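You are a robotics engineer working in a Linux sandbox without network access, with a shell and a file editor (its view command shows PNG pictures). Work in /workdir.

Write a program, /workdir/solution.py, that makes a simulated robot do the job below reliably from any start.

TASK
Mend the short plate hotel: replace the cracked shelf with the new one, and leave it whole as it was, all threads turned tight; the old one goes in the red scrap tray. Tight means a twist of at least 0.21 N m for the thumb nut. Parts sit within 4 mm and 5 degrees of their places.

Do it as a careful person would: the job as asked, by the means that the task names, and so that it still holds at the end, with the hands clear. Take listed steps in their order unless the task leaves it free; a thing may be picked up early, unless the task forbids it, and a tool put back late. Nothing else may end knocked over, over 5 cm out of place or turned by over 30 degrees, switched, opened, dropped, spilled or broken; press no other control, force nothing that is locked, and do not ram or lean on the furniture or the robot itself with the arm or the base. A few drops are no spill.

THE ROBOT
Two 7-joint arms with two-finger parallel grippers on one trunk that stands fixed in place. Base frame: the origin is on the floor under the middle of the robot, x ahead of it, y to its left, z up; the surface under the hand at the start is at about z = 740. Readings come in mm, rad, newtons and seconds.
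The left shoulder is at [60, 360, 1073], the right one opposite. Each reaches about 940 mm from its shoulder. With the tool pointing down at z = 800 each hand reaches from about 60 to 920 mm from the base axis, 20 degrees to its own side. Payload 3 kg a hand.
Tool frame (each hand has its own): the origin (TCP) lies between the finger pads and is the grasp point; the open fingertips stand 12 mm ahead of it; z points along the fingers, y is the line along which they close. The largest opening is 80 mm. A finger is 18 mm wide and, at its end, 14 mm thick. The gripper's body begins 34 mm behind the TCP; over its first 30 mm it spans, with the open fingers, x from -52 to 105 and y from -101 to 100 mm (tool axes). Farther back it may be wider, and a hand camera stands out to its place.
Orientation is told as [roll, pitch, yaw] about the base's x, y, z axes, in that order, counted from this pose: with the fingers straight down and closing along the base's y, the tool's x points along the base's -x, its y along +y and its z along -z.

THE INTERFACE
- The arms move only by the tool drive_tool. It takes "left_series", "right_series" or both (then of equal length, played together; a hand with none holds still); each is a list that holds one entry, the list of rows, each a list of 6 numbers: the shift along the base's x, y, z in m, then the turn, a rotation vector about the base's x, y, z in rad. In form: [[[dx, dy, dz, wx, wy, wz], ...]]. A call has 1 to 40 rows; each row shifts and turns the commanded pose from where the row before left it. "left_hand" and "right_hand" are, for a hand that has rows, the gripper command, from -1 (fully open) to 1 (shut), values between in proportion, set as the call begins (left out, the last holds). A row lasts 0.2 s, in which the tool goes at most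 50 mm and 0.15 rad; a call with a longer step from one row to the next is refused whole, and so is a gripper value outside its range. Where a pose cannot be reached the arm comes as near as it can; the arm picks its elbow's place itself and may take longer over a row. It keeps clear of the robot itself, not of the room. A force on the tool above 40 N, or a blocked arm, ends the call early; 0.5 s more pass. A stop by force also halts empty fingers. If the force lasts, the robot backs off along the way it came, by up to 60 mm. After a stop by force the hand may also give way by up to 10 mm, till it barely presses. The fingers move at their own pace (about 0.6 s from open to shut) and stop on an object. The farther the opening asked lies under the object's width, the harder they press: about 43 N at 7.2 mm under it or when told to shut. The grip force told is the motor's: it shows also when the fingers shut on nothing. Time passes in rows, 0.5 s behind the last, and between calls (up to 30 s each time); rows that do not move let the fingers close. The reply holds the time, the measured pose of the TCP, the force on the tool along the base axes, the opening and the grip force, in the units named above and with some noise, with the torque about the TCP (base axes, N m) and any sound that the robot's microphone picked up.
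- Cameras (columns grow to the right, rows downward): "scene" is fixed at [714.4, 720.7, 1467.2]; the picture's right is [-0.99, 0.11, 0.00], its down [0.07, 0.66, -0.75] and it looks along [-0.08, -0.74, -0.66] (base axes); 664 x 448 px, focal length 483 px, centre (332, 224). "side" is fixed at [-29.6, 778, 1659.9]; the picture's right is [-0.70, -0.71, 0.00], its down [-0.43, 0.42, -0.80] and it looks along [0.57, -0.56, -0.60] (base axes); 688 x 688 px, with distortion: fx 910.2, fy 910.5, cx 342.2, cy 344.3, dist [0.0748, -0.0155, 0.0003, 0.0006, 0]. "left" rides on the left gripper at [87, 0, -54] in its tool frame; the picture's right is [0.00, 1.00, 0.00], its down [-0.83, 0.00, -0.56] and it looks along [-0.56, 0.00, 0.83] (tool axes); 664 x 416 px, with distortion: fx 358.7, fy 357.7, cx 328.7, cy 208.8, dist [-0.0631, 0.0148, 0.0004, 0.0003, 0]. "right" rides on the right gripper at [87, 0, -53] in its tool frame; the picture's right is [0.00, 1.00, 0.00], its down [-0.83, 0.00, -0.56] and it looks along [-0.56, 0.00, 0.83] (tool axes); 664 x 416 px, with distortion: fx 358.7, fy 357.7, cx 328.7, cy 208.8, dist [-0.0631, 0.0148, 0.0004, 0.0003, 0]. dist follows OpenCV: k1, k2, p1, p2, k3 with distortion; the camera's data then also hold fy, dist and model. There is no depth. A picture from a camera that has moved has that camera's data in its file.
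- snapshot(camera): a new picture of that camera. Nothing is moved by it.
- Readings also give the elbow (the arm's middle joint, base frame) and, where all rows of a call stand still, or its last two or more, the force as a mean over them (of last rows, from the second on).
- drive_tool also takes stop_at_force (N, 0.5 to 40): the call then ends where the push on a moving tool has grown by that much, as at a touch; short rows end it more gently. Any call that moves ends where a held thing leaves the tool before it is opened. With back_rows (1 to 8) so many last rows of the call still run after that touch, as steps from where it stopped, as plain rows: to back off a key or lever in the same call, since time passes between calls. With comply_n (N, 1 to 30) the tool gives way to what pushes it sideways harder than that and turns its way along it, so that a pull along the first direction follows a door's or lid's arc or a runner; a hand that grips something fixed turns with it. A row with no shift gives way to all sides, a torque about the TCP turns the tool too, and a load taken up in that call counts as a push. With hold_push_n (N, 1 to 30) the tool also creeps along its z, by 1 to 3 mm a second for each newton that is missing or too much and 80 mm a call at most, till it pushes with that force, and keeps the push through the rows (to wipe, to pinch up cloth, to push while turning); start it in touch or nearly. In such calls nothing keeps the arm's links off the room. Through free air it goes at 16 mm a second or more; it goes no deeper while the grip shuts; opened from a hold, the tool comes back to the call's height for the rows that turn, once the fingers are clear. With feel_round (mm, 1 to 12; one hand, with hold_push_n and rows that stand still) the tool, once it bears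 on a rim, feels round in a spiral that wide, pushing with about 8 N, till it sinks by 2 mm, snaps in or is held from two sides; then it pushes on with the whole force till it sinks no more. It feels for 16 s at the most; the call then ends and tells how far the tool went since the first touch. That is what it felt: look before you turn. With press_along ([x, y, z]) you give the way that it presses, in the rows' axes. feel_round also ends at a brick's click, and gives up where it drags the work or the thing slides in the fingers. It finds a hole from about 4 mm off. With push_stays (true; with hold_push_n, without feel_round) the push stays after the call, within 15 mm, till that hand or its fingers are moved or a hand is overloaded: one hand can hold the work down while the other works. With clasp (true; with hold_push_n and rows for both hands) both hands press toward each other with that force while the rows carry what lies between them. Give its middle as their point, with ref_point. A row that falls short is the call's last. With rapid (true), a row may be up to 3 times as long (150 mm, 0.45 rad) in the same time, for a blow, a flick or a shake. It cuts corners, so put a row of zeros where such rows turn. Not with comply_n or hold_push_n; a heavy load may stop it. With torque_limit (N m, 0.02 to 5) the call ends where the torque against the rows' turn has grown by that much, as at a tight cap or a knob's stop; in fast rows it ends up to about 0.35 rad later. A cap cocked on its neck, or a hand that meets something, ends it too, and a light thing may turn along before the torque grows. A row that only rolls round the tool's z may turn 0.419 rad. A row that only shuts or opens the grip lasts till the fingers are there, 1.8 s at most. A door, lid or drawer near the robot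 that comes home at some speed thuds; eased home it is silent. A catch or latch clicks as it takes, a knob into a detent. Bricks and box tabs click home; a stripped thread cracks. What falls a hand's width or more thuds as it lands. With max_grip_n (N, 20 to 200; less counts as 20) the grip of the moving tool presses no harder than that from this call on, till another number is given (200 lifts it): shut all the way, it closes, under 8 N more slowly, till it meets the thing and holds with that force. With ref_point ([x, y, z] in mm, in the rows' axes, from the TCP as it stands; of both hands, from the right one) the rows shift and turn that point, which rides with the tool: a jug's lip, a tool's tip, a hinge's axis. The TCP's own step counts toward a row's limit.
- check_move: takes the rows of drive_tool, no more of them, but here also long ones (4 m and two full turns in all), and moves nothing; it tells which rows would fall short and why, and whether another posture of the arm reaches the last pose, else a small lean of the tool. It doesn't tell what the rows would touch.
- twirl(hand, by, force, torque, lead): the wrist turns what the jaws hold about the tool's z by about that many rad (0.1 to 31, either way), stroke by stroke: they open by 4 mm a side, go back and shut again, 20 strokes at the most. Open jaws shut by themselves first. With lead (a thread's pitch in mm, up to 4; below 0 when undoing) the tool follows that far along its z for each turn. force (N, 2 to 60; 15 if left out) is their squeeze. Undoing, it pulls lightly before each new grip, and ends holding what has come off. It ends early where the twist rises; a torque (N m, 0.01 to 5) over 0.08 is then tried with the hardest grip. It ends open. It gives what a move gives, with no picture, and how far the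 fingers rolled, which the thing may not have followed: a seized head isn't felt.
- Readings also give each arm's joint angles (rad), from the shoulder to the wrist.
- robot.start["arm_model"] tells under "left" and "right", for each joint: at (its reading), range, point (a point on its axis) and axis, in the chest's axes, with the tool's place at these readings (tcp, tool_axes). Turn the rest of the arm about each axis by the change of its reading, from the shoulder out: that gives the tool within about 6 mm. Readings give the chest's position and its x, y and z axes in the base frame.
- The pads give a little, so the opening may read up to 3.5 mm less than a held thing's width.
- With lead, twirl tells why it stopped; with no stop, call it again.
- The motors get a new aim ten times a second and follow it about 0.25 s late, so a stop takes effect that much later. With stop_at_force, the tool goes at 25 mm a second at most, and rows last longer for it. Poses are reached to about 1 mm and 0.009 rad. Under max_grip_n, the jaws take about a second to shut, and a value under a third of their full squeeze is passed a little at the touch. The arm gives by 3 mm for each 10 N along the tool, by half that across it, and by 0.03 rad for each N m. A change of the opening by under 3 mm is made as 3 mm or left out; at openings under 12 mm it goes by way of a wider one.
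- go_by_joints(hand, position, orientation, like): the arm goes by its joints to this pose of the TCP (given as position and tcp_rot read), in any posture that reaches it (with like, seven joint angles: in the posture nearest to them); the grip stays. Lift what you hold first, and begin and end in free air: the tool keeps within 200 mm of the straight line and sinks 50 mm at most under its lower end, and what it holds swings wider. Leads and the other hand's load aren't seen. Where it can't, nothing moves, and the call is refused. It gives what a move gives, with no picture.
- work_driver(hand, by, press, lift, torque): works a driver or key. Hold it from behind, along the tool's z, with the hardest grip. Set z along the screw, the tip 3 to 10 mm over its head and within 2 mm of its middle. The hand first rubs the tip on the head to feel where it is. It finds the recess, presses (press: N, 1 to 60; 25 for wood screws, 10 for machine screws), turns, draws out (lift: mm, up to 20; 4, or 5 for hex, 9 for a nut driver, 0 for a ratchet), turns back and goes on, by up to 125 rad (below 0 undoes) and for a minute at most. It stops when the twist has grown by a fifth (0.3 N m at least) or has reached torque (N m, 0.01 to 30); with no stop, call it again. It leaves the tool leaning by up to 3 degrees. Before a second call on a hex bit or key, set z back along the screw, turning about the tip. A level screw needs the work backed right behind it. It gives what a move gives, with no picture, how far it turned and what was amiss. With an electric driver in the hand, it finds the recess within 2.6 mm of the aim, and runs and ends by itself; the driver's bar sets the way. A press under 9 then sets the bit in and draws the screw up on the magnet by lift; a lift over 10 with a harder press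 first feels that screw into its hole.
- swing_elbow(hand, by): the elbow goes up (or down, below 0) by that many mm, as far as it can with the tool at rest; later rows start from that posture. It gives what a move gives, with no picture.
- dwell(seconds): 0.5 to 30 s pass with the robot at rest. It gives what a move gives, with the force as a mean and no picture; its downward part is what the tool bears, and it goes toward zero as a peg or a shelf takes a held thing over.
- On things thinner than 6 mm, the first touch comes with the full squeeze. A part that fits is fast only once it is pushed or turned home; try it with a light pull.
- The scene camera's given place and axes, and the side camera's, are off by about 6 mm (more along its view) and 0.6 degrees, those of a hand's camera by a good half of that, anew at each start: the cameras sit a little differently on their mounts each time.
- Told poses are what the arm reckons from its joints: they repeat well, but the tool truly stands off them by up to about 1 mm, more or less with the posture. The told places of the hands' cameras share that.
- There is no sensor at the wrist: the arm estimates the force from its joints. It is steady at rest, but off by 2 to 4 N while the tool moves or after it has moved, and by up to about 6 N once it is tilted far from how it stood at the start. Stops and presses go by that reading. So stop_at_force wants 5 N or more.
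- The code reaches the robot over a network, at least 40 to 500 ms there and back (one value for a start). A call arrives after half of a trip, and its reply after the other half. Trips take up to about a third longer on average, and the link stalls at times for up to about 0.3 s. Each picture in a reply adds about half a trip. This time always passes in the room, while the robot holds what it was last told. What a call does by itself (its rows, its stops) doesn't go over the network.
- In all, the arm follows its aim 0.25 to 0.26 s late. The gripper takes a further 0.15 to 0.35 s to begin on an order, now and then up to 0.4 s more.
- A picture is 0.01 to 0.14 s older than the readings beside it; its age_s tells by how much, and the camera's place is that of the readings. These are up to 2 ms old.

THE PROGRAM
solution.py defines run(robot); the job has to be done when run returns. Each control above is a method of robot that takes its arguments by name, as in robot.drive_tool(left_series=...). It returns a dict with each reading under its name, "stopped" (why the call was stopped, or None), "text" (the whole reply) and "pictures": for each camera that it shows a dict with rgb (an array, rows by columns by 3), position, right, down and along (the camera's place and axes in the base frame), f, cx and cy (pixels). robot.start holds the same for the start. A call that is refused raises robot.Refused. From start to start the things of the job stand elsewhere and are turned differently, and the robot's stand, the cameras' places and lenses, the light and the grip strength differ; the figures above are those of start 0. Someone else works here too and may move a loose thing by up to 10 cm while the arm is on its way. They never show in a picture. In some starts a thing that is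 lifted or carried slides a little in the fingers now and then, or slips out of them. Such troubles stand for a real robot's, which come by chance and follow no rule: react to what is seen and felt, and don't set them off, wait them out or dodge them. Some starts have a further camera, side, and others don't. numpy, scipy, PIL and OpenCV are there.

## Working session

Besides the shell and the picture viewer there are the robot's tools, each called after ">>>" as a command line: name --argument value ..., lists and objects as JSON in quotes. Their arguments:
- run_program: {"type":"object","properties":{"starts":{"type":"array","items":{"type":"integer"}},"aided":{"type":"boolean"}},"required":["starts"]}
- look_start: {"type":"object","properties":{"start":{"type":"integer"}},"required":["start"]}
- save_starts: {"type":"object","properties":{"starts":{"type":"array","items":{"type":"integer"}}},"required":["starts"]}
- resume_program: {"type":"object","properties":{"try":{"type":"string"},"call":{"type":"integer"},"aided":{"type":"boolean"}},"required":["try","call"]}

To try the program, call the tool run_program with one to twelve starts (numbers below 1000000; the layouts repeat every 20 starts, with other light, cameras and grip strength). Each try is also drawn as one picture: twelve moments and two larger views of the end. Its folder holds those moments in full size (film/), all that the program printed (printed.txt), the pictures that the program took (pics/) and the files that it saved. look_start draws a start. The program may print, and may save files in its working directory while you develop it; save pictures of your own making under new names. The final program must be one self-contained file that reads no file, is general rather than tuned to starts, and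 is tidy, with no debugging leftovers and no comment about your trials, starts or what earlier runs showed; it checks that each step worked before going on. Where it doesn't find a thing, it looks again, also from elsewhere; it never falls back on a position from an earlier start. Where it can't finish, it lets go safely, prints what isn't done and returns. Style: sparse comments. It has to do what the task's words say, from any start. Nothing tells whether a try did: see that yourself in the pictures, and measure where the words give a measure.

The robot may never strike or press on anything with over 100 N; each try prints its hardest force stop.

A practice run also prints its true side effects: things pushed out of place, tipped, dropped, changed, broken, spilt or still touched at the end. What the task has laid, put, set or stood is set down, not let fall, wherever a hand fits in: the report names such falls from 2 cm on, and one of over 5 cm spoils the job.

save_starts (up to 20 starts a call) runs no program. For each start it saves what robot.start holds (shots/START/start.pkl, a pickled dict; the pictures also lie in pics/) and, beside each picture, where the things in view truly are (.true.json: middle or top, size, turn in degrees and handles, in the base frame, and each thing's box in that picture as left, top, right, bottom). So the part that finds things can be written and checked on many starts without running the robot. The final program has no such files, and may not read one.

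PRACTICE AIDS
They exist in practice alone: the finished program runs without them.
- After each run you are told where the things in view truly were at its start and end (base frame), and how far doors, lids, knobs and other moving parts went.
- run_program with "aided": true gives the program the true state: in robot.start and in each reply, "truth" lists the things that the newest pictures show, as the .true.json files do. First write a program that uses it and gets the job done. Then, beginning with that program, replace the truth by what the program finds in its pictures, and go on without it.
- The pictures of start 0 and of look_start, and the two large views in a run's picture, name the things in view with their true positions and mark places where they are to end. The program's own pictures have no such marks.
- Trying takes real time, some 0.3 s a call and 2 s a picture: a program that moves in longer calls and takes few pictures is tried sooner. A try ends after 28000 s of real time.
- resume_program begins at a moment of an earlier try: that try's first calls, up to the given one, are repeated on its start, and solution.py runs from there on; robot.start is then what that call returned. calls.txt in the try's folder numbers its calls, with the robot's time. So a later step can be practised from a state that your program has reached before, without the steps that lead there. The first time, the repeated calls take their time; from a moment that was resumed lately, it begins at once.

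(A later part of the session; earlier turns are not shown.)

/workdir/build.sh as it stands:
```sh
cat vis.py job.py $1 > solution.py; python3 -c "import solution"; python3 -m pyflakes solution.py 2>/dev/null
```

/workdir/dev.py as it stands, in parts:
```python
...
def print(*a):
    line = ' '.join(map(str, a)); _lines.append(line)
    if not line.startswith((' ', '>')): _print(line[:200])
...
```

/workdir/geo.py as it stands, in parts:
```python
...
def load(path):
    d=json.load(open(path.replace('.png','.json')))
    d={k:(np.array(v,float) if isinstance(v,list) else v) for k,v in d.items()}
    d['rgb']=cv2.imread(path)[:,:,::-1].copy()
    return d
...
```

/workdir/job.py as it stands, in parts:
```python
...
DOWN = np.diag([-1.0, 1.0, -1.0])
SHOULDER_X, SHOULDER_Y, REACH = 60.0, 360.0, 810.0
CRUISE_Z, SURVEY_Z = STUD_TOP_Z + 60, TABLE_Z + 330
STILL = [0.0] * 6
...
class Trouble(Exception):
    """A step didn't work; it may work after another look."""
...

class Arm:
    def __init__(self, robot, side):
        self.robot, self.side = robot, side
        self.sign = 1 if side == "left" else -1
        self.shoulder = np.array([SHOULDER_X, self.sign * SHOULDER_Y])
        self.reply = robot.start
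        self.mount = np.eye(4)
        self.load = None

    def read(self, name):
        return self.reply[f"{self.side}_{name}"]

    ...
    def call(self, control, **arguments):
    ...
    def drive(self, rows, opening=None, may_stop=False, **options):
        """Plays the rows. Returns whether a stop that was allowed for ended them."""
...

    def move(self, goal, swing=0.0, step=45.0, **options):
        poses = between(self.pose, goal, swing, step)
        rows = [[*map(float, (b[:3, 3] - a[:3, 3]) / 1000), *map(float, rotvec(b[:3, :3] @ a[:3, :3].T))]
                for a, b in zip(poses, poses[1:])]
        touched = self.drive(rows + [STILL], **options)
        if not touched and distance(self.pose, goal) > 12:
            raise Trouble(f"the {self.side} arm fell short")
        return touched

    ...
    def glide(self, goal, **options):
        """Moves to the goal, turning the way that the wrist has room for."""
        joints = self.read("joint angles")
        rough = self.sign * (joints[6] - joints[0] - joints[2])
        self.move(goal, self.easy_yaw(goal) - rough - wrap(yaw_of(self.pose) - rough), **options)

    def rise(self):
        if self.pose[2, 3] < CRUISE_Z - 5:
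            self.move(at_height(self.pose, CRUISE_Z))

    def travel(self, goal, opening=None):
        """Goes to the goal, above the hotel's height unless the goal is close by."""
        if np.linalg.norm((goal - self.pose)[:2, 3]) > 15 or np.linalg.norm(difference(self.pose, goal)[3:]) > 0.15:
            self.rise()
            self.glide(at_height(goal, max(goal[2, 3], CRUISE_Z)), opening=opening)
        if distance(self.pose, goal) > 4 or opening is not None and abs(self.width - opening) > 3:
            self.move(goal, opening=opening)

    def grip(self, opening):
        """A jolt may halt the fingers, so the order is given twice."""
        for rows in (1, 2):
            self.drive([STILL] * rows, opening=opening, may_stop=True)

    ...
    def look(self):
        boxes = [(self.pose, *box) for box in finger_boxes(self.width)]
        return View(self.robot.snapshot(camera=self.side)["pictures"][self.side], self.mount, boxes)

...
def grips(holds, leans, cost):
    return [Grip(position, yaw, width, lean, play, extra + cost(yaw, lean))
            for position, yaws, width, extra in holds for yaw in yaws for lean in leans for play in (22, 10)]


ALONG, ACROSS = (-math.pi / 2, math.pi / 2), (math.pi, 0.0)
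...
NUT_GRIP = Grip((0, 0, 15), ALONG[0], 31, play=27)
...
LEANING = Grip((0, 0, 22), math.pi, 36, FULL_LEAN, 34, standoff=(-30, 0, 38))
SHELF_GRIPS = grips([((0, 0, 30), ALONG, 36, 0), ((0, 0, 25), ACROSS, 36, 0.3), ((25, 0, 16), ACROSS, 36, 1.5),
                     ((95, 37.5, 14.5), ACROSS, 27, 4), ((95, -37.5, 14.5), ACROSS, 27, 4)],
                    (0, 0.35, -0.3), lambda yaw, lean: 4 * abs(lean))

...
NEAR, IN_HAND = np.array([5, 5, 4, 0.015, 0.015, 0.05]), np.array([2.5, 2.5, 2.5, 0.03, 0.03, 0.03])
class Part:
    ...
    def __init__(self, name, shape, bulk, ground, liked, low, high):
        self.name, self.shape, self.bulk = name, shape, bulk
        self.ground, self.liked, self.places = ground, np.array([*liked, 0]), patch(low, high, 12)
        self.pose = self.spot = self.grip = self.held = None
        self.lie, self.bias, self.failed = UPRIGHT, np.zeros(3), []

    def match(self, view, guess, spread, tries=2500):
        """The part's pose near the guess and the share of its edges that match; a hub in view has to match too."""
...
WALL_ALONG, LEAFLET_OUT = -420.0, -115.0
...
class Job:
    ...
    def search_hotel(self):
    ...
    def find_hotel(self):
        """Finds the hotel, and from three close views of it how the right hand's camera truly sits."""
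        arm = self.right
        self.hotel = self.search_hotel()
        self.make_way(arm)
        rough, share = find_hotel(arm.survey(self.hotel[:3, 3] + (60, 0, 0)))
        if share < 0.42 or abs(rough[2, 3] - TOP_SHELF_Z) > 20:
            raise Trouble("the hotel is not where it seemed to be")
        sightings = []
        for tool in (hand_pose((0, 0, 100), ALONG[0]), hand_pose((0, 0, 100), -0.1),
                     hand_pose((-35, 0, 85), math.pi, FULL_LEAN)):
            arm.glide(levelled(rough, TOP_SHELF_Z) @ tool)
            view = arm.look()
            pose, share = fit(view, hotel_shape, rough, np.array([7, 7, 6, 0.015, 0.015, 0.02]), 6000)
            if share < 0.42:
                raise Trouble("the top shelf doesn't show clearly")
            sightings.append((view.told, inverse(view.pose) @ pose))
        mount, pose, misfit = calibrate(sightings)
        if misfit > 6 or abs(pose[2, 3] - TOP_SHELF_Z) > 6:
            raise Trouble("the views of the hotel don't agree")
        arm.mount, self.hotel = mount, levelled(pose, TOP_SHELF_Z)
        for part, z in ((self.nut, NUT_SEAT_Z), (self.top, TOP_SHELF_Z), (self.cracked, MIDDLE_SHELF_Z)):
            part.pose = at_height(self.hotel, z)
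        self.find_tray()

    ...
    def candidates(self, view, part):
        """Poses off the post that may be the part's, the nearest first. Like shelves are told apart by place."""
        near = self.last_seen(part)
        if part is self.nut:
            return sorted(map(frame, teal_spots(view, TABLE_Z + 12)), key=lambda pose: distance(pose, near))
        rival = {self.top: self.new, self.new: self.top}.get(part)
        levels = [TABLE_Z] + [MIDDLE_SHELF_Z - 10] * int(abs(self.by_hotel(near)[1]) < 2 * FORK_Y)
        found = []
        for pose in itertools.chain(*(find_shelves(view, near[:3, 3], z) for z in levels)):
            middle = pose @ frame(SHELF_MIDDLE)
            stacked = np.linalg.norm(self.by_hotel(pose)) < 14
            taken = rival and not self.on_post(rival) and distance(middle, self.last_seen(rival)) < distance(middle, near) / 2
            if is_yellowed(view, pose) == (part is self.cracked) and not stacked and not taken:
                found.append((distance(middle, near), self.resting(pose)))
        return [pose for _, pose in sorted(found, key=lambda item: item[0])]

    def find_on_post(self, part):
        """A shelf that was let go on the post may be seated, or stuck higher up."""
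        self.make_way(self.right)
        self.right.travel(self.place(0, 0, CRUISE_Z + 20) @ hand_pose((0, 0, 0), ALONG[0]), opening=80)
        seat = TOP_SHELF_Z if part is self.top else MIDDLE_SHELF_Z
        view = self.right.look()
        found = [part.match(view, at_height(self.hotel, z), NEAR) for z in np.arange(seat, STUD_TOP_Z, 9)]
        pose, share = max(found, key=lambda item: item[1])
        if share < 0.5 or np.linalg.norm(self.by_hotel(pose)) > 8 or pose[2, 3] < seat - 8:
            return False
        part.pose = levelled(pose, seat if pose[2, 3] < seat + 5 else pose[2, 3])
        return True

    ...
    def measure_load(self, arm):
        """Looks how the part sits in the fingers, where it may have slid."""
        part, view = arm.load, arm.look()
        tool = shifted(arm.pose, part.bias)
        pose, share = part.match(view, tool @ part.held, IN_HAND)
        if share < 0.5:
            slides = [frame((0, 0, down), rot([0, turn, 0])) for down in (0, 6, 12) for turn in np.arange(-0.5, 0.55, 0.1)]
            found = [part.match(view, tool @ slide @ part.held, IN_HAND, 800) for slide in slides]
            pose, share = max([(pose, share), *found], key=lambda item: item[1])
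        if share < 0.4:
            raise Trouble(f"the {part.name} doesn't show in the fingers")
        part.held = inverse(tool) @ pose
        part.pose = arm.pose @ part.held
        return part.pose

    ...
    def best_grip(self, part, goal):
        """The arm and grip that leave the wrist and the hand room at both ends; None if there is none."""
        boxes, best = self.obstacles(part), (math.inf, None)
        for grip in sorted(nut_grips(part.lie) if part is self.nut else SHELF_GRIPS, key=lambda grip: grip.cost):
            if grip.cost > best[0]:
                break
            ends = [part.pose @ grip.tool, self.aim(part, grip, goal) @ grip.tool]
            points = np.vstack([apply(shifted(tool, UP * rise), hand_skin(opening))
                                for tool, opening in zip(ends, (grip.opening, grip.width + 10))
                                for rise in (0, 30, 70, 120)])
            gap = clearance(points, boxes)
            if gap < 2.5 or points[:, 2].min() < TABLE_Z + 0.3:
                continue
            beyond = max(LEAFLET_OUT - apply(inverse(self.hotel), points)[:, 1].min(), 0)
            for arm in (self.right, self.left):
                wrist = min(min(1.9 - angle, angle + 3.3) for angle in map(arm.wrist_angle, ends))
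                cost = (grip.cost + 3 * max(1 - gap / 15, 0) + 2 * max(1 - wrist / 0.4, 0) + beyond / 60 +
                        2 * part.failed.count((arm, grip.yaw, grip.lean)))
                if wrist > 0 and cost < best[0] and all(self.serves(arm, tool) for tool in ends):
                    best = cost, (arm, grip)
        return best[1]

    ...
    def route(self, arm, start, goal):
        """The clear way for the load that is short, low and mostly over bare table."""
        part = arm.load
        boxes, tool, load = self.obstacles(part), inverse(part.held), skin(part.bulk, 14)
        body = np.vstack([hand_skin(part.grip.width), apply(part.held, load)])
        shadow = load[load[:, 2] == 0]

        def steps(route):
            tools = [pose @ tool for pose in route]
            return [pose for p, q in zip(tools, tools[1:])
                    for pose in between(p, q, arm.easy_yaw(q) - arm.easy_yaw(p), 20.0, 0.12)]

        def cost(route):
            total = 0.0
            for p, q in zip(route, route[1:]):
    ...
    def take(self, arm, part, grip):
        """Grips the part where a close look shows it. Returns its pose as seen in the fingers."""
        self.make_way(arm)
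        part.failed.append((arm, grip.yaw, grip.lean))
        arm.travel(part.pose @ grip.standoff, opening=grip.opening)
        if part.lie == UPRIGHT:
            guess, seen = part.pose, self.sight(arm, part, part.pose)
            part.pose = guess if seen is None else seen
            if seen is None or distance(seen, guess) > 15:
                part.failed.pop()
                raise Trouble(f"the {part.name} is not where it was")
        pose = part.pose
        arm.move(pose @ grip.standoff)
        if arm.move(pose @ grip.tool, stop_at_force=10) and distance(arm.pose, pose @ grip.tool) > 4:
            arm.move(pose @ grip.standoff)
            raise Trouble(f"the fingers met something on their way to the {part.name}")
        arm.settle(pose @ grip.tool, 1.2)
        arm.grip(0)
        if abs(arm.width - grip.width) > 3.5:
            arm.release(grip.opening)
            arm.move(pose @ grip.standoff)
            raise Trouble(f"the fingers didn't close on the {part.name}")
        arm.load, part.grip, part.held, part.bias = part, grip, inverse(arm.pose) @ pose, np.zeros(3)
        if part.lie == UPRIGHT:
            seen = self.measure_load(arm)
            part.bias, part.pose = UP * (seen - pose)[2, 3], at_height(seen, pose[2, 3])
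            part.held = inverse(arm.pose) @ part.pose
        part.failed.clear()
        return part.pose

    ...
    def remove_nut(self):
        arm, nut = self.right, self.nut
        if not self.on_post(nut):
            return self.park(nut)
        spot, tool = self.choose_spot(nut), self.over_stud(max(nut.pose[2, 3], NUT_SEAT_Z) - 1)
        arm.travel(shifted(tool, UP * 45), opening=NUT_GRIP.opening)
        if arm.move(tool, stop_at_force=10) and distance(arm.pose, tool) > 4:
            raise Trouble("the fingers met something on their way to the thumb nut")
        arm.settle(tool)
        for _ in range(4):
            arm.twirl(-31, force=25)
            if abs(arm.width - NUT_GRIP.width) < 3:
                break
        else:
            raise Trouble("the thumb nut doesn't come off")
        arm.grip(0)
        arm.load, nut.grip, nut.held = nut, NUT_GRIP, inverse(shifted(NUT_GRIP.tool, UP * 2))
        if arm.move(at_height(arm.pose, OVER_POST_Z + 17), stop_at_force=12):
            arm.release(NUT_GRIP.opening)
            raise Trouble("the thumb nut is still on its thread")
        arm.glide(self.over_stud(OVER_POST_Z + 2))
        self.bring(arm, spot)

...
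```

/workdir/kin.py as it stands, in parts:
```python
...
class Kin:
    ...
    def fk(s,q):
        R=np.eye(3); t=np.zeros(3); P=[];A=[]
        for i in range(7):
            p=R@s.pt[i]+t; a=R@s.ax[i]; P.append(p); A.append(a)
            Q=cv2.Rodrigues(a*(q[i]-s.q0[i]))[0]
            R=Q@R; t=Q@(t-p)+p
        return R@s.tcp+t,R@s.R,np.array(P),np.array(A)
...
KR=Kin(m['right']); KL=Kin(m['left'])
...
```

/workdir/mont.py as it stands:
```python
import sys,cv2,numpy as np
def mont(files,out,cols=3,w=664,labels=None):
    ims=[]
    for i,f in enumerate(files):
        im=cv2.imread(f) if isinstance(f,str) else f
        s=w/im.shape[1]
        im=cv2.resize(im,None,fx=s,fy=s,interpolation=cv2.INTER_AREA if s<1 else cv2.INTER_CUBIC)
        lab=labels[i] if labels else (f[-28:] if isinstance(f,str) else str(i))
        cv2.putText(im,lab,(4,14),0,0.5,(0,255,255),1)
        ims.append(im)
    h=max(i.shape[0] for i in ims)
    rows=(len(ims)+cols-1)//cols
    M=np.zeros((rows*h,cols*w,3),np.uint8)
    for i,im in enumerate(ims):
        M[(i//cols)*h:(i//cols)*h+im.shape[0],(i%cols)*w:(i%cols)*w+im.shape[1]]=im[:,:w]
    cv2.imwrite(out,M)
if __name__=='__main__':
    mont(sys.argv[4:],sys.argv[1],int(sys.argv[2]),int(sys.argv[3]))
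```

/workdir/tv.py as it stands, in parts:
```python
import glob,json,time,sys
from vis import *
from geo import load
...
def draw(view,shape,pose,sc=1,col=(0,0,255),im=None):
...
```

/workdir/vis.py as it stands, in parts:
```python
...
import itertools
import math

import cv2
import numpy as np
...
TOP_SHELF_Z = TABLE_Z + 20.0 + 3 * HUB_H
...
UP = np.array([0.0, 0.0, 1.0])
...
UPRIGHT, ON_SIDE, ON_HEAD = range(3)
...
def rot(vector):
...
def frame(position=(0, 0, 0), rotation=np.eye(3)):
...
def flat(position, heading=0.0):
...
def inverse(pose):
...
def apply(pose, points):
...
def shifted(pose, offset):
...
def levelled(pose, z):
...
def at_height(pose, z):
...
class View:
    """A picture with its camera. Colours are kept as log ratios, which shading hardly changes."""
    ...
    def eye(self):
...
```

```bash
cd /workdir; python3 - <<'E'
import json,numpy as np
from kin import KR
np.set_printoptions(precision=2,suppress=True,linewidth=200)
def jac(q):
    y,Q,P,A=KR.fk(q); return np.r_[np.cross(A,y-P).T/1000,A.T]
def up(q):
    q=np.array(q)
    for _ in range(200):
        f=np.linalg.svd(jac(q))[2][-1]
        if abs(q[2])<0.05: break
        q=q-0.05*f*np.sign(f[2]*q[2])
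    return q
for run in ('021_start24','021_start1'):
  J=[j for j in json.load(open(f'runs/{run}/joints.json')) if j['side']=='right']
  last=None
  for j in J:
    q=np.array(j['q'])
    if (last is None or np.abs(q-last).max()>0.45) and (run=='021_start24' or 340<j['t']<400):
        last=q
        s=''
        if abs(q[2])>0.6:
            u=up(q); dev=np.array([KR.fk(q+(u-q)*t)[0]-KR.fk(q)[0] for t in np.linspace(0,1,11)])
            s=f'-> {u} dev {np.abs(dev).max(0).round()} zmin {dev[:,2].min():.0f}'
        print(int(j['t']),j['control'][:2],np.array(j['pose'])[:3,3].round(),q,round(j['elbow'][1]),s)
E
```

```text
5 dr [ 544. -103. 1069.] [ 0.21  0.    0.28  2.07 -0.    1.07  0.49] -321 
11 dr [ 576. -104.  966.] [ 0.07  0.23  0.41  2.08 -0.12  0.85 -0.93] -318 
18 dr [ 577. -140.  948.] [-0.02  0.2   0.28  2.23  1.02  0.81  1.04] -340 
25 dr [ 505. -305. 1070.] [-0.1  -0.3   0.21  2.39  0.08  1.05  0.06] -341 
27 dr [ 295. -175. 1070.] [ 0.19 -0.9   0.43  2.77  0.35  1.24  0.35] -364 
31 dr [ 574. -104.  974.] [-0.06  0.22  0.54  2.09 -0.15  0.87  0.56] -326 
104 tw [ 575. -105.  918.] [-0.49  0.5   0.99  2.1  -0.59  0.84 -3.51] -388 -> [ 0.44  0.27  0.02  2.13 -0.03  0.72 -3.88] dev [13.  3. 32.] zmin -32
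225 dr [ 575. -104.  944.] [ 0.09  0.26  0.38  2.11 -0.13  0.8   0.54] -316 
231 dr [ 454. -105.  778.] [ 0.22  0.42  0.29  2.45 -0.4   0.3   0.85] -294 
234 dr [ 455. -348.  776.] [-0.25  0.31  0.19  2.69 -0.41  0.16  0.34] -388 
248 dr [ 449. -394.  975.] [-0.48 -0.34  0.4   2.67  0.18  0.83 -0.23] -316 
250 dr [ 295. -175. 1070.] [-0.03 -0.99  0.6   2.76  0.52  1.32  0.19] -307 -> [ 0.61 -0.81  0.05  2.79  0.04  1.17  0.63] dev [ 4.  3. 11.] zmin -2
254 dr [ 575. -104.  975.] [-0.44  0.32  0.94  2.07 -0.32  0.91  0.68] -361 -> [0.44 0.19 0.02 2.08 0.   0.87 0.46] dev [ 4.  1. 18.] zmin -18
269 dr [ 456. -105.  957.] [-0.51 -0.13  1.08  2.47  0.21  0.73  0.4 ] -295 -> [ 0.53 -0.06  0.03  2.48  0.04  0.72  0.53] dev [1. 2. 9.] zmin -1
271 dr [ 455. -106.  825.] [-0.29  0.38  0.77  2.48 -0.59  0.43  0.97] -355 -> [0.52 0.25 0.05 2.51 0.04 0.36 0.52] dev [ 7.  3. 13.] zmin -13
273 dr [ 456. -339.  826.] [-0.92  0.2   0.86  2.72 -0.42  0.31  0.32] -414 -> [ 0.01  0.12  0.05  2.74  0.09  0.28 -0.04] dev [5. 1. 8.] zmin -8
278 dr [ 455. -338.  975.] [-0.81 -0.48  0.89  2.66  0.53  0.86 -0.36] -243 -> [ 0.01 -0.31  0.04  2.69  0.05  0.76 -0.01] dev [ 2.  2. 16.] zmin -3
280 dr [ 365. -255. 1070.] [-0.51 -0.98  0.72  2.69  0.6   1.33 -0.21] -202 -> [ 0.28 -0.72  0.04  2.73  0.03  1.13  0.3 ] dev [ 7.  2. 19.] zmin -3
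290 dr [ 458. -325.  974.] [-0.87 -0.51  0.98  2.64  0.56  0.89 -0.36] -228 -> [ 0.07 -0.29  0.02  2.67  0.01  0.77  0.05] dev [ 2.  3. 23.] zmin -3
293 dr [ 458. -326.  815.] [-1.98 -0.32  2.22  2.67  0.76  0.38 -0.47] -252 -> [-1.31 -2.11  1.66  2.6   1.93  1.98 -0.8 ] dev [96. 87. 58.] zmin -58
307 dr [ 332. -385.  825.] [-1.09 -0.26  1.3   3.03  0.96  0.32 -0.74] -270 -> [-0.1  -0.13  0.03  3.1   0.08  0.17 -0.16] dev [10.  4. 12.] zmin -1
309 dr [ 333. -385.  805.] [-1.62 -0.1   1.79  3.03  0.85  0.14 -0.68] -315 -> [-0.11 -0.01  0.05  3.09  0.12  0.07 -0.18] dev [11.  2. 10.] zmin -1
312 dr [ 333. -385.  770.] [-2.12 -0.34  2.4   2.87  1.52  0.23 -1.21] -250 -> [-1.36 -1.08  1.86  2.89  1.78  1.02 -1.14] dev [32. 16. 22.] zmin -22
318 dr [ 333. -385.  815.] [-1.25 -0.18  1.46  3.03  0.94  0.22 -0.73] -290 -> [-0.12 -0.07  0.03  3.1   0.04  0.11 -0.12] dev [11.  4. 11.] zmin -1
320 dr [ 332. -385.  973.] [-0.84 -1.09  0.87  2.97  0.81  1.2  -0.72] -127 -> [-0.13 -0.79  0.04  3.04  0.04  0.89 -0.13] dev [ 4.  1. 19.] zmin -3
322 dr [ 296. -175. 1070.] [-0.5  -1.37  0.87  2.7   0.85  1.67 -0.16] -163 -> [ 0.61 -0.81  0.05  2.79  0.04  1.16  0.63] dev [21. 13. 41.] zmin -4
327 dr [ 575. -134.  975.] [-1.6  -0.81  1.64  2.19  1.58  1.52  0.93] -131 -> [-3.03 -2.81  0.03  2.24  4.15  2.23  2.42] dev [114. 295. 367.] zmin -7
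344 dr [ 424. -106.  947.] [-1.   -0.8   1.36  2.65  1.7   1.42  0.88] -136 -> [ 0.42 -0.12  0.04  2.66  1.33  0.71  0.92] dev [ 5. 27. 96.] zmin -6
346 dr [ 425. -107.  817.] [-1.37 -0.85  1.88  2.6   1.99  1.38  0.64] -96 -> [-1.18 -1.46  1.74  2.65  2.26  1.91  0.85] dev [ 2.  5. 15.] zmin -4
362 dr [ 400. -127.  975.] [-0.85 -0.86  1.18  2.74  1.63  1.47  0.92] -145 -> [ 0.41 -0.29  0.02  2.76  1.24  0.74  1.01] dev [ 6. 18. 67.] zmin -6
367 dr [ 505. -304. 1070.] [-1.19 -0.81  1.13  2.34  0.73  1.31 -0.46] -144 -> [ 0.08 -0.28  0.05  2.39  0.01  1.04  0.12] dev [15.  9. 66.] zmin -6
371 dr [400. -96. 974.] [-0.62 -0.67  1.27  2.52  0.78  1.01 -1.49] -193 -> [ 0.64 -0.19  0.02  2.58  0.01  0.77 -0.93] dev [ 4.  9. 60.] zmin -5
373 dr [400. -97. 810.] [-1.21 -0.62  2.04  2.52  1.1   0.61 -1.67] -134 -> [-0.8  -2.39  1.61  2.53  2.1   2.2  -1.67] dev [13. 79. 40.] zmin -40
375 dr [400. -97. 975.] [-0.61 -0.65  1.26  2.53  0.75  0.99 -1.46] -199 -> [ 0.64 -0.2   0.02  2.58 -0.    0.77 -0.91] dev [ 4.  9. 57.] zmin -5
379 dr [ 309.  -13. 1070.] [-0.48 -1.11  1.12  2.37  0.94  1.53  0.2 ] -170 -> [ 0.92 -0.34  0.03  2.46  0.01  1.04  0.94] dev [30. 20. 94.] zmin -7
386 dr [ 506. -304. 1070.] [-1.12 -0.7   1.09  2.35  0.65  1.24 -0.39] -171 -> [ 0.1  -0.28  0.02  2.39  0.    1.03  0.12] dev [10.  6. 53.] zmin -6
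390 dr [ 357. -155.  974.] [-0.35 -0.73  1.    2.74  0.73  0.99 -1.56] -235 -> [ 0.59 -0.42  0.02  2.79  0.    0.78 -1.02] dev [ 2.  3. 29.] zmin -4
392 dr [ 357. -155.  810.] [-1.24 -0.33  2.06  2.76  0.94  0.37 -1.68] -206 -> [-0.74 -1.67  1.71  2.7   1.76  1.6  -1.96] dev [23. 64. 31.] zmin -31
409 dr [ 456. -341.  819.] [-1.8  -0.41  2.04  2.66  0.85  0.46 -2.07] -221 -> [-1.33 -2.12  1.65  2.6   1.89  1.98 -2.35] dev [66. 63. 36.] zmin -36
411 dr [ 597. -385.  819.] [-2.21 -0.7   2.21  2.19  0.85  0.7  -2.14] -206 -> [-3.11 -2.94  0.04  2.25  3.07  2.47 -1.63] dev [134. 411. 330.] zmin -4
426 dr [ 597. -386.  975.] [-1.85 -0.47  1.76  2.18  0.51  0.94 -1.93] -233 -> [-3.09 -2.58  0.04  2.2   2.93  2.79 -1.75] dev [ 98. 278. 276.] zmin -8
430 dr [ 556. -333. 1070.] [-1.47 -0.81  1.28  2.18  0.79  1.34 -0.54] -141 -> [ 0.02 -0.14  0.03  2.24  0.01  1.04  0.04] dev [ 22.  17. 103.] zmin -7
448 dr [ 294. -175. 1070.] [-0.54 -1.43  0.88  2.69  0.88  1.72 -0.19] -148 -> [ 0.64 -0.81  0.03  2.79  0.02  1.16  0.65] dev [25. 16. 46.] zmin -5
451 dr [ 556. -335. 1070.] [-1.47 -0.79  1.28  2.19  0.78  1.33 -0.54] -145 -> [-0.   -0.14  0.05  2.25  0.01  1.04  0.03] dev [20. 16. 99.] zmin -7
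491 dr [ 294. -175. 1071.] [-0.53 -1.43  0.88  2.7   0.88  1.71 -0.2 ] -151 -> [ 0.62 -0.81  0.05  2.79  0.03  1.16  0.63] dev [24. 15. 44.] zmin -5
494 dr [399.  47. 974.] [-0.9  -1.29  1.44  2.14  1.26  1.53  0.07] -75 -> [-2.21 -2.61  0.03  2.25  3.07  2.82  0.79] dev [117.  61. 212.] zmin -9
527 dr [ 401. -127.  975.] [-0.94 -1.04  1.23  2.73  1.68  1.64  0.95] -106 -> [ 0.38 -0.29  0.05  2.75  1.2   0.74  1.04] dev [13. 25. 88.] zmin -7
529 dr [ 400. -127.  800.] [-1.29 -1.02  1.86  2.68  2.07  1.52  0.65] -68 -> [-1.19 -1.3   1.78  2.7   2.16  1.78  0.72] dev [ 1.  4. 16.] zmin 0
545 dr [ 426. -105.  949.] [-1.03 -0.96  1.38  2.64  1.74  1.56  0.92] -104 -> [ 0.44 -0.12  0.03  2.65  1.29  0.7   0.95] dev [ 12.  35. 120.] zmin -6
547 dr [ 575. -105.  949.] [-1.59 -0.96  1.66  2.18  1.73  1.6   0.93] -98 -> [-2.97 -2.87  0.03  2.23  4.09  2.16  2.37] dev [129. 272. 348.] zmin -7
567 dr [ 333. -385.  975.] [-1.05 -1.34  1.04  2.93  1.01  1.45 -0.88] -66 -> [-0.11 -0.78  0.03  3.03  0.02  0.9  -0.12] dev [10.  6. 38.] zmin -4
568 dr [ 332. -385.  815.] [-1.24 -1.11  1.72  2.96  1.63  1.09 -1.03] -61 -> [-0.09 -0.06  0.03  3.1   0.11  0.09 -0.17] dev [28. 21. 84.] zmin -1
585 dr [ 455. -105.  824.] [-1.14 -1.17  1.78  2.37  1.42  1.15 -0.29] -56 -> [-2.54 -3.09  0.03  2.49  3.14  2.56  0.56] dev [165. 191. 332.] zmin -4
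608 dr [ 449. -395.  974.] [-1.36 -0.99  1.24  2.61  1.    1.23 -0.83] -100 -> [-0.13 -0.31  0.05  2.7   0.02  0.76 -0.11] dev [ 4. 15. 74.] zmin -6
610 dr [ 450. -395.  800.] [-1.7  -0.94  1.87  2.6   1.45  0.89 -1.03] -103 -> [-1.48 -1.9   1.72  2.61  1.87  1.78 -1.  ] dev [11. 11. 11.] zmin -7
625 dr [ 455. -175.  775.] [-1.39 -0.93  2.01  2.44  1.39  0.84 -0.47] -77 -> [-1.03 -2.26  1.69  2.47  2.09  2.06 -0.35] dev [12. 41. 23.] zmin -23
627 dr [ 456. -174.  942.] [-1.02 -0.84  1.44  2.49  0.99  1.1  -0.26] -124 -> [ 0.4  -0.1   0.04  2.57  0.03  0.69  0.42] dev [  4.  20. 102.] zmin -5
630 dr [ 575. -104.  941.] [-1.48 -0.88  1.76  2.02  0.98  1.17 -0.16] -101 -> [-2.64 -2.6   0.03  2.1   3.13  2.68  0.44] dev [102. 233. 270.] zmin -8
714 tw [ 575. -104.  918.] [-1.45 -1.    1.74  2.04  1.1   1.17  1.71] -79 -> [-2.62 -2.67  0.03  2.13  3.09  2.61  2.34] dev [107. 221. 273.] zmin -9
806 tw [ 575. -104.  914.] [-1.49 -0.87  1.83  2.05  0.99  1.07  0.81] -100 -> [-2.61 -2.67  0.05  2.12  3.08  2.61  1.38] dev [108. 260. 280.] zmin -8
810 dr [ 575. -104.  914.] [-1.61 -0.63  2.01  2.08  0.74  0.92 -0.63] -148 -> [-2.63 -2.66  0.03  2.12  3.12  2.61 -0.18] dev [108. 350. 291.] zmin -6
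822 dr [ 575. -104.  961.] [-1.49 -0.68  1.82  2.04  0.77  1.05 -0.05] -140 -> [-2.63 -2.56  0.03  2.09  3.1   2.7   0.41] dev [ 90. 281. 277.] zmin -7
826 dr [ 506. -304. 1070.] [-1.05 -0.64  1.04  2.36  0.59  1.2  -0.34] -190 -> [ 0.1  -0.29  0.02  2.4   0.01  1.03  0.12] dev [ 8.  5. 43.] zmin -5
874 dr [ 285. -105. 1070.] [-0.32 -1.2   0.92  2.62  0.84  1.53  0.09] -212 -> [ 0.81 -0.65  0.04  2.7   0.02  1.09  0.82] dev [18. 13. 47.] zmin -5
340 dr [600. -98. 785.] [ 0.03  0.67  0.42  1.98 -0.47  0.59 -0.81] -320 
342 dr [ 600. -113.  955.] [-0.78  0.54  1.15  2.18  0.12  0.56 -1.4 ] -440 -> [ 0.3   0.23  0.03  2.13  0.84  0.76 -1.86] dev [16.  8. 54.] zmin -54
369 dr [ 511.  -12. 1071.] [-0.4   0.13  1.09  1.99 -0.13  1.09  0.76] -323 -> [ 0.63  0.06  0.02  2.   -0.    1.08  0.67] dev [ 1.  0. 11.] zmin -11
376 dr [ 705. -304. 1070.] [-0.6   0.42  0.81  1.65 -0.32  1.22  0.28] -412 -> [ 0.06  0.3   0.03  1.66 -0.01  1.18  0.09] dev [ 2.  3. 17.] zmin -17
379 dr [601. -97. 975.] [-0.56  0.55  1.13  1.95 -0.59  1.02 -0.74] -401 -> [ 0.42  0.25  0.03  1.98 -0.01  0.89 -1.12] dev [15.  3. 45.] zmin -45
```

```bash
cd /workdir; sed -n 88,101p runs/021_start1/calls.txt | tr '\n' ';'; python3 - <<'E'
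from tv import *
p=flat((601,-97,740),math.pi/2)
import glob
ims=[]
for f in sorted(glob.glob('runs/021_start1/pics/*_right.png')):
    c=load(f); n=int(f.split('/')[-1][:3])
    v=View(c)
    if 100<n<150 and v.eye[2]<900:
        print(n,v.eye); ims.append(draw(v,shelf_shape,p))
mont(ims[:4],'v/a.png',2,664)
E
```

```text
88 317.3 s drive_tool;89 317.5 s snapshot;90 324.4 s drive_tool;91 324.5 s snapshot;92 327.8 s drive_tool;93 329.4 s drive_tool;94 329.5 s snapshot;95 330.7 s drive_tool;96 333.3 s drive_tool;97 335.0 s drive_tool;98 335.9 s drive_tool;99 336.0 s snapshot;100 340.8 s drive_tool;101 342.7 s drive_tool;108 [ 601.8 -184.8  864.5]
114 [ 601.4 -184.1  819.1]
126 [ 600.5 -201.2  822.2]
129 [ 601.2 -202.   768. ]
133 [ 600.6 -202.   813. ]
143 [ 602.  -185.1  864.3]
148 [ 601.  -183.1  818.5]
```

View /workdir/v/a.png

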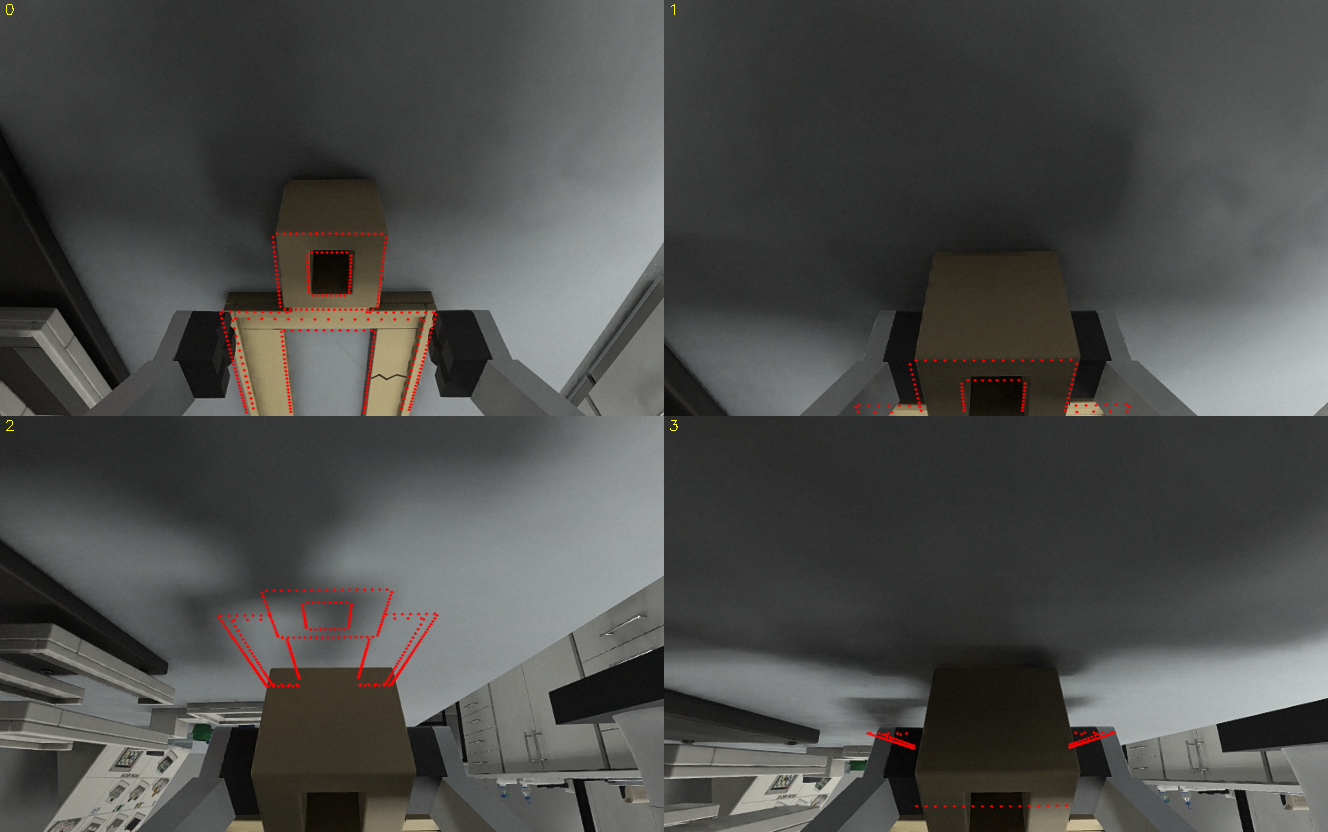

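```bash
cd /workdir; python3 - <<'E'
s=open('job.py').read()
def rep(a,b,n=1):
    global s
    assert s.count(a)>=1,a
    s=s.replace(a,b) if n==0 else s.replace(a,b,n)
rep('''class Arm:
    def __init__(self, robot, side):
        self.robot, self.side = robot, side
''','''def elbow_path(model, angles, rows):
    """Where the elbow goes, in the chest's axes, as the arm follows the rows with the least joint motion."""
    angles, path = np.array(angles), []
    for twist in np.repeat(np.divide(rows, 2), 2, 0):
        pose, points, axes = np.eye(4), [], []
        for point, axis, turn in zip(np.array(model["point"]), np.array(model["axis"]), angles - model["at"]):
            points.append(apply(pose, point))
            axes.append(pose[:3, :3] @ axis)
            pose = pose @ frame(point, rot(axis * turn)) @ frame(-point)
        slope = np.hstack([np.cross(axes, apply(pose, model["tcp"]) - points) / 1000, axes]).T
        angles += slope.T @ np.linalg.solve(slope @ slope.T + 1e-5 * np.eye(6), twist)
        path.append(points[3])
    return np.array(path)


class Arm:
    def __init__(self, robot, side):
        self.robot, self.side, self.model = robot, side, robot.start["arm_model"][side]
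''')
rep('''        self.load = None

    def read''','''        self.load = None
        self.wall_y = -math.inf

    def read''')
rep('''        touched = self.drive(rows + [STILL], **options)
        if not touched and''','''        self.spare_wall(rows + [STILL])
        touched = self.drive(rows + [STILL], **options)
        if not touched and''')
rep('''    def move(self, goal, swing=0.0''','''    def spare_wall(self, rows):
        """Swings the elbow up, and so away from the side wall, if the rows would bring it too near."""
        for swings_left in (3, 2, 1, 0):
            gaps = elbow_path(self.model, self.read("joint angles"), rows)[:, 1] - self.wall_y
            if gaps.min() > min(gaps[0] - 2, ELBOW_ROOM + 10 * (swings_left > 1)):
                return
            if swings_left:
                self.call("swing_elbow", hand=self.side, by=100)
        raise Trouble(f"the {self.side} elbow would meet the wall")

    def straighten(self):
        """Brings the empty arm back into its vertical plane, from which the elbow drifts move by move."""
        if abs(self.read("joint angles")[2]) < 0.6 or self.load:
            return
        self.move(at_height(self.pose, max(self.pose[2, 3], SURVEY_Z)))
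        x, y, z = self.read("position")
        y = max(y, 60 - SHOULDER_Y)
        bearing = math.atan2(y - self.shoulder[1], x - self.shoulder[0])
        if self.call("go_by_joints", hand=self.side, position=[x, y, z], orientation=[0.0, 0.0, bearing],
                     like=[self.sign * bearing, 0.0, 0.0, 2.2, 0.0, 1.1, 0.0]):
            raise Trouble(f"the {self.side} arm was stopped")

    def move(self, goal, swing=0.0''')
rep('''            self.rise()
            self.glide(at_height(goal''','''            self.rise()
            self.straighten()
            self.glide(at_height(goal''')
rep('''SHOULDER_X, SHOULDER_Y, REACH = 60.0, 360.0, 810.0''','''SHOULDER_X, SHOULDER_Y, REACH, ELBOW_ROOM = 60.0, 360.0, 810.0, 108.0''')
rep('''        self.hotel = self.search_hotel()
''','''        self.hotel = self.search_hotel()
        arm.wall_y = self.hotel[1, 3] + WALL_ALONG
''')
rep('''        arm.mount, self.hotel = mount, levelled(pose, TOP_SHELF_Z)
''','''        arm.mount, arm.wall_y, self.hotel = mount, pose[1, 3] + WALL_ALONG, levelled(pose, TOP_SHELF_Z)
''')
rep('''SHELF_GRIPS = grips([((0, 0, 30), ALONG, 36, 0), ((0, 0, 25), ACROSS, 36, 0.3), ((25, 0, 16), ACROSS, 36, 1.5),
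                     ((95, 37.5, 14.5), ACROSS, 27, 4), ((95, -37.5, 14.5), ACROSS, 27, 4)],
                    (0, 0.35, -0.3), lambda yaw, lean: 4 * abs(lean))''','''SHELF_GRIPS = grips([((0, 0, 30), ALONG, 36, 0), ((0, 0, 25), ACROSS, 36, 1), ((25, 0, 16), ACROSS, 36, 2.2),
                     ((95, 37.5, 14.5), ACROSS, 27, 5), ((95, -37.5, 14.5), ACROSS, 27, 5)],
                    (0, 0.35, -0.3), lambda yaw, lean: 4 * abs(lean) + 0.5 * (yaw == 0))''')
rep("3 * max(1 - gap / 15, 0)","3 * max(1 - gap / 10, 0)")
rep('''        self.lie, self.bias, self.failed = UPRIGHT, np.zeros(3), []''','''        self.lie, self.bias, self.shows_in_hand, self.failed = UPRIGHT, np.zeros(3), False, []''')
rep('''        part, view = arm.load, arm.look()
        tool = shifted(arm.pose, part.bias)
''','''        part = arm.load
        if not part.shows_in_hand:
            return part.pose
        view, tool = arm.look(), shifted(arm.pose, part.bias)
''')
rep('''        if part.lie == UPRIGHT:
            seen = self.measure_load(arm)
            part.bias, part.pose = UP * (seen - pose)[2, 3], at_height(seen, pose[2, 3])
            part.held = inverse(arm.pose) @ part.pose
        part.failed.clear()''','''        seen, share = part.match(arm.look(), pose, IN_HAND)
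        part.shows_in_hand = part.lie == UPRIGHT and grip.yaw != 0 and share > 0.5
        if part.shows_in_hand:
            part.bias, part.pose = UP * (seen - pose)[2, 3], at_height(seen, pose[2, 3])
            part.held = inverse(arm.pose) @ part.pose
        part.failed.clear()''')
rep('''        arm.load, nut.grip, nut.held = nut, NUT_GRIP, inverse(shifted(NUT_GRIP.tool, UP * 2))
''','''        arm.load, nut.grip, nut.held, nut.shows_in_hand = nut, NUT_GRIP, inverse(shifted(NUT_GRIP.tool, UP * 2)), True
''')
open('job.py','w').write(s)
E
python3 - <<'E'
import pickle,numpy as np
d=pickle.load(open('/workdir/shots/0/start.pkl','rb'))
print(d['arm_model']['left']); print(d['left_joint angles'],d['left_position'])
E
grep -n "measure_load\|= match" runs/021_start24/log.txt | cut -c1-150 | head -70
```

```text
{'at': [0.13753, 0.00681, 0.04136, 1.83661, -0.00035, 1.29852, 0.17872], 'range': [[-2.86234, 2.86234], [-1.72788, 1.72788], [-2.86234, 2.86234], [0.10472, 3.03687], [-2.86234, 2.86234], [-0.57596, 3.12414], [-3.64774, 2.07694]], 'point': [[60.0, 360.0, 0.0], [60.0, 360.0, 0.0], [62.1, 359.7, 316.0], [143.3, 345.0, 315.4], [529.1, 275.3, 291.5], [529.1, 275.3, 291.5], [615.7, 259.6, 184.5]], 'axis': [[0.0, 0.0, -1.0], [0.1371, 0.9906, 0.0], [-0.0067, 0.0009, -1.0], [0.1779, 0.9841, -0.0003], [-0.9477, 0.1714, 0.2692], [0.178, 0.984, 0.0001], [0.0002, -0.0001, 1.0]], 'slides': [False, False, False, False, False, False, False], 'tcp': [615.6, 259.7, 84.5], 'tool_axes': [[-1.0, 0.0002, 0.0002], [0.0002, 1.0, 0.0001], [-0.0002, 0.0001, -1.0]]}
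[0.138, 0.007, 0.042, 1.836, 0.0, 1.299, 0.178] [615.5, 259.9, 1157.5]
46:  = match thumb nut [ 453.3 -395.2  762.2] h90.3 t2.1 share 0.71 moved [ 0.2 -2.1  2.1]
47:  = measure_load slid [ 0.2 -2.1  0.1 -2.3  0.  -0. ]
51:  = match thumb nut [ 449.8 -394.7  740.3] h90.4 t0.7 share 0.75 moved [-0.5  0.6 -0.6]
52:  = measure_load slid [-0.4 -1.6 -0.5 -1.5  0.1 -0. ]
58:  = match thumb nut [ 449.5 -394.7  739.3] h90.2 t0.9 share 0.87 moved [-0.1  1.2 -0.7]
67:  = match top shelf [ 574.2 -104.8  866.1] h90.3 t1.0 share 0.79 moved [-0.7  0.4  1.1]
72:  = match top shelf [ 573.8 -105.1  866.6] h90.0 t1.4 share 0.77 moved [-0.3  0.4  1.6]
73:  = measure_load slid [-0.8  0.2  1.4  0.1  1.6 -0.5]
99:  = match top shelf [ 457.2 -325.8  741. ] h90.9 t0.4 share 0.91 moved [-0.  1.  1.]
105:  = match top shelf [ 456.5 -325.1  741. ] h90.8 t0.4 share 0.77 moved [0.7 0.7 1. ]
106:  = measure_load slid [ 0.3  1.3  1.3 -0.3  0.3 -0.1]
113:  = match top shelf [ 329.6 -384.9  795.7] h90.0 t0.5 share 0.66 moved [-0.4  0.8 -0.5]
114:  = measure_load slid [-0.1  2.  -0.2 -0.   0.4 -0.2]
118:  = match top shelf [ 331.3 -385.   741.3] h90.1 t0.2 share 0.80 moved [-0.2 -0.6  0.7]
119:  = measure_load slid [-0.3  1.4  0.5 -0.3  0.6 -0.2]
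125:  = match top shelf [ 331.9 -385.   741.2] h90.1 t0.3 share 0.92 moved [ 0.  -1.2  1.2]
134:  = match cracked shelf [ 574.7 -105.2  831.3] h90.1 t1.2 share 0.74 moved [-1.1 -0.1  1.3]
140:  = match cracked shelf [ 574.5 -104.9  831.6] h90.4 t1.4 share 0.71 moved [0.3 0.3 1.6]
141:  = measure_load slid [0.3 0.5 1.9 0.5 1.5 0.4]
150:  = match cracked shelf [399.7 -96.3 796.6] h90.1 t0.2 share 0.75 moved [ 0.  -0.4 -0.4]
151:  = measure_load slid [ 0.3  0.1 -0.1  0.3  1.5  0.3]
155:  = match cracked shelf [399.9 -96.5 741.4] h90.1 t0.2 share 0.75 moved [-0.2  0.4  0.3]
156:  = measure_load slid [0.1 0.5 0.3 0.3 1.6 0.3]
162:  = match cracked shelf [399.8 -96.3 740.5] h90.2 t0.1 share 0.88 moved [-0.1 -0.2  0.5]
172:  = match cracked shelf [ 398.6 -101.5  729.2] h93.5 t0.6 share 0.15 moved [ -5.2   1.2 -10.8]
173:  = match cracked shelf [ 398.7 -101.8  729.3] h93.5 t0.7 share 0.15 moved [ -5.5   1.1 -10.7]
189:  = match cracked shelf [ 356.8 -156.   740.8] h92.5 t0.2 share 0.82 moved [-0.1  0.1  0.8]
195:  = match cracked shelf [ 356.6 -155.7  741.5] h94.0 t2.2 share 0.56 moved [0.3 0.2 1.5]
196:  = measure_load slid [-0.   0.3  1.9 -0.8 -2.1  1.8]
206:  = match cracked shelf [ 596.1 -385.4  796.7] h90.3 t0.7 share 0.49 moved [0.5 0.  0.5]
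207:  = measure_load slid [ 0.5  0.4  0.9 -1.  -2.8  2. ]
211:  = match cracked shelf [ 597.1 -385.6  746.2] h89.7 t1.4 share 0.61 moved [ 0.1  0.6 -0.1]
212:  = measure_load slid [ 0.6  1.   0.8 -0.5 -3.8  1.6]
218:  = match cracked shelf [ 598.  -386.2  745.4] h88.3 t0.2 share 0.84 moved [-0.4 -1.4  1.4]
236:  = match new shelf [412.2 219.6 738.7] h35.9 t0.2 share 0.82 moved [ 0.1  1.4 -1.3]
242:  = match new shelf [409.8 219.  739. ] h35.7 t0.2 share 0.71 moved [-2.3  1.  -1. ]
243:  = measure_load slid [-1.8  0.8 -0.8  0.1 -0.2 -0.2]
271:  = match new shelf [398.9  46.5 741. ] h91.7 t0.3 share 0.93 moved [0.2 0.1 1. ]
277:  = match new shelf [398.7  46.5 741.2] h91.7 t0.4 share 0.77 moved [-0.1  0.2  1.2]
278:  = measure_load slid [ 0.3 -0.3  1.1 -0.3 -0.2 -0.2]
285:  = match new shelf [399.8 -95.8 795.5] h90.4 t0.4 share 0.63 moved [0.  0.4 0.2]
286:  = measure_load slid [ 0.3  0.1  0.1 -0.  -0.1 -0.3]
290:  = match new shelf [399.9 -96.5 741.3] h90.3 t0.4 share 0.78 moved [-0.5  0.  -0.1]
291:  = measure_load slid [-0.2  0.1  0.  -0.3 -0.  -0.3]
297:  = match new shelf [400.2 -96.7 741.1] h90.5 t0.3 share 0.91 moved [-0.5 -0.6  1.1]
302:  = match new shelf [401.4 -96.4 740.8] h90.6 t0.2 share 0.90 moved [ 0.3 -1.2  0.8]
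307:  = match new shelf [400.8 -96.4 741.4] h90.6 t0.3 share 0.79 moved [-0.   0.6  1.4]
308:  = measure_load slid [-0.1  0.7  1.   0.1  0.3 -0.1]
318:  = match new shelf [ 574.8 -104.8  928.1] h90.7 t0.2 share 0.78 moved [ 0.4 -0.1 -0.1]
319:  = measure_load slid [ 0.3  0.6 -0.5  0.1  0.4 -0.1]
320:  = match new shelf [ 574.7 -104.8  928. ] h90.7 t0.1 share 0.78 moved [ 0.   0.1 -0.1]
321:  = measure_load slid [ 0.3  0.7 -0.6  0.1  0.4 -0.1]
329:  = match new shelf [ 574.6 -105.1  832. ] h90.2 t1.5 share 0.76 moved [-0.2 -0.1  2. ]
336:  = match top shelf [ 331.9 -385.1  741.1] h90.2 t0.3 share 0.93 moved [-0.1 -0.   1.1]
341:  = match top shelf [ 331.5 -384.9  741.2] h90.1 t0.3 share 0.81 moved [0.3 0.4 1.2]
342:  = measure_load slid [-0.2  0.1  1.6 -0.5 -0.  -0.3]
352:  = match top shelf [ 573.7 -105.   927.2] h90.5 t0.4 share 0.64 moved [ 0.4  0.2 -0.2]
353:  = measure_load slid [ 0.2  0.3  0.2 -0.3  0.2 -0.1]
356:  = match top shelf [ 574.1 -104.8  927.9] h90.0 t0.2 share 0.63 moved [-0.1 -0.2 -0.1]
357:  = measure_load slid [ 0.   0.1  0.  -0.3  0.1 -0.1]
365:  = match top shelf [ 574.  -104.9  866.1] h90.1 t1.2 share 0.79 moved [ 0.2 -0.2  1.1]
372:  = match thumb nut [ 449.6 -394.6  739.3] h90.2 t1.0 share 0.87 moved [ 0.1 -0.  -0.7]
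378:  = match thumb nut [ 449.2 -394.6  740.6] h90.2 t1.0 share 0.69 moved [0.1 0.4 0.6]
379:  = measure_load slid [-0.   0.3  1.2 -1.2  0.3  0.1]
388:  = match thumb nut [ 574.4 -104.4  927. ] h89.9 t1.8 share 0.65 moved [-0.  -0.  -0.1]
389:  = measure_load slid [-0.1  0.3  0.5  0.7  0.5  0. ]
397:  = match thumb nut [ 575.7 -104.6  907.7] h90.5 t0.8 share 0.66 moved [ 0.2 -0.1 -0.7]
398:  = measure_load slid [ 0.1  0.2 -0.2  0.5  0.6  0. ]
417:  = match thumb nut [ 576.4 -104.7  898.8] h90.2 t0.2 share 0.73 moved [-0.6 -1.8 -1.2]
```

```bash
cd /workdir; python3 - <<'E'
s=open('job.py').read()
def rep(a,b):
    global s
    assert s.count(a)==1,a
    s=s.replace(a,b)
rep("like=[self.sign * bearing,","like=[-self.sign * bearing,")
rep('''            found = [part.match(view, tool @ slide @ part.held, IN_HAND, 800) for slide in slides]
            pose, share = max([(pose, share), *found], key=lambda item: item[1])
        if share < 0.4:''','''            slid = max((part.match(view, tool @ slide @ part.held, IN_HAND, 800) for slide in slides), key=itemgetter(1))
            pose, share = slid if slid[1] > max(share + 0.1, 0.5) else (pose, share)
        if share < 0.35:''')
s=s.replace("key=lambda item: item[1]","key=itemgetter(1)").replace("key=lambda item: item[0]","key=itemgetter(0)")
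open('job.py','w').write(s)
v=open('vis.py').read()
v=v.replace("import math\n","import math\nfrom operator import itemgetter\n",1)
open('vis.py','w').write(v)
E
sh build.sh dev.py; cat > summ.sh <<'E'
# usage: sh summ.sh 023
for d in runs/$1_start*; do python3 - $d <<'P'
import json,sys,re
d=sys.argv[1]; J=json.load(open(d+'/joints.json')); L=open(d+'/log.txt').read()
h=re.search(r'hotel \[ *([-\d.]+) +([-\d.]+)',L); wall=float(h[2])-427 if h else 0
R=[j for j in J if j['side']=='right']
print(d[5:],'post',h and (round(float(h[1])),round(float(h[2]))),'elbow gap',round(min(j['elbow'][1] for j in R)-wall),'max|q3|',round(max(abs(j['q'][2]) for j in R),1),'swings',sum(j['control']=='swing_elbow' for j in J),'joints',sum(j['control']=='go_by_joints' for j in J),'leant',L.count('leant'),'twist',re.findall(r'held_twist ([-\d.]+)',L),'grips',[(a[0],b,c) for a,b,c in re.findall(r'best_grip (\w+) \[.*\] yaw ([-\d.]+) lean ([-\d.]+)',L)])
P
done
E
```

```text
(no output)
```

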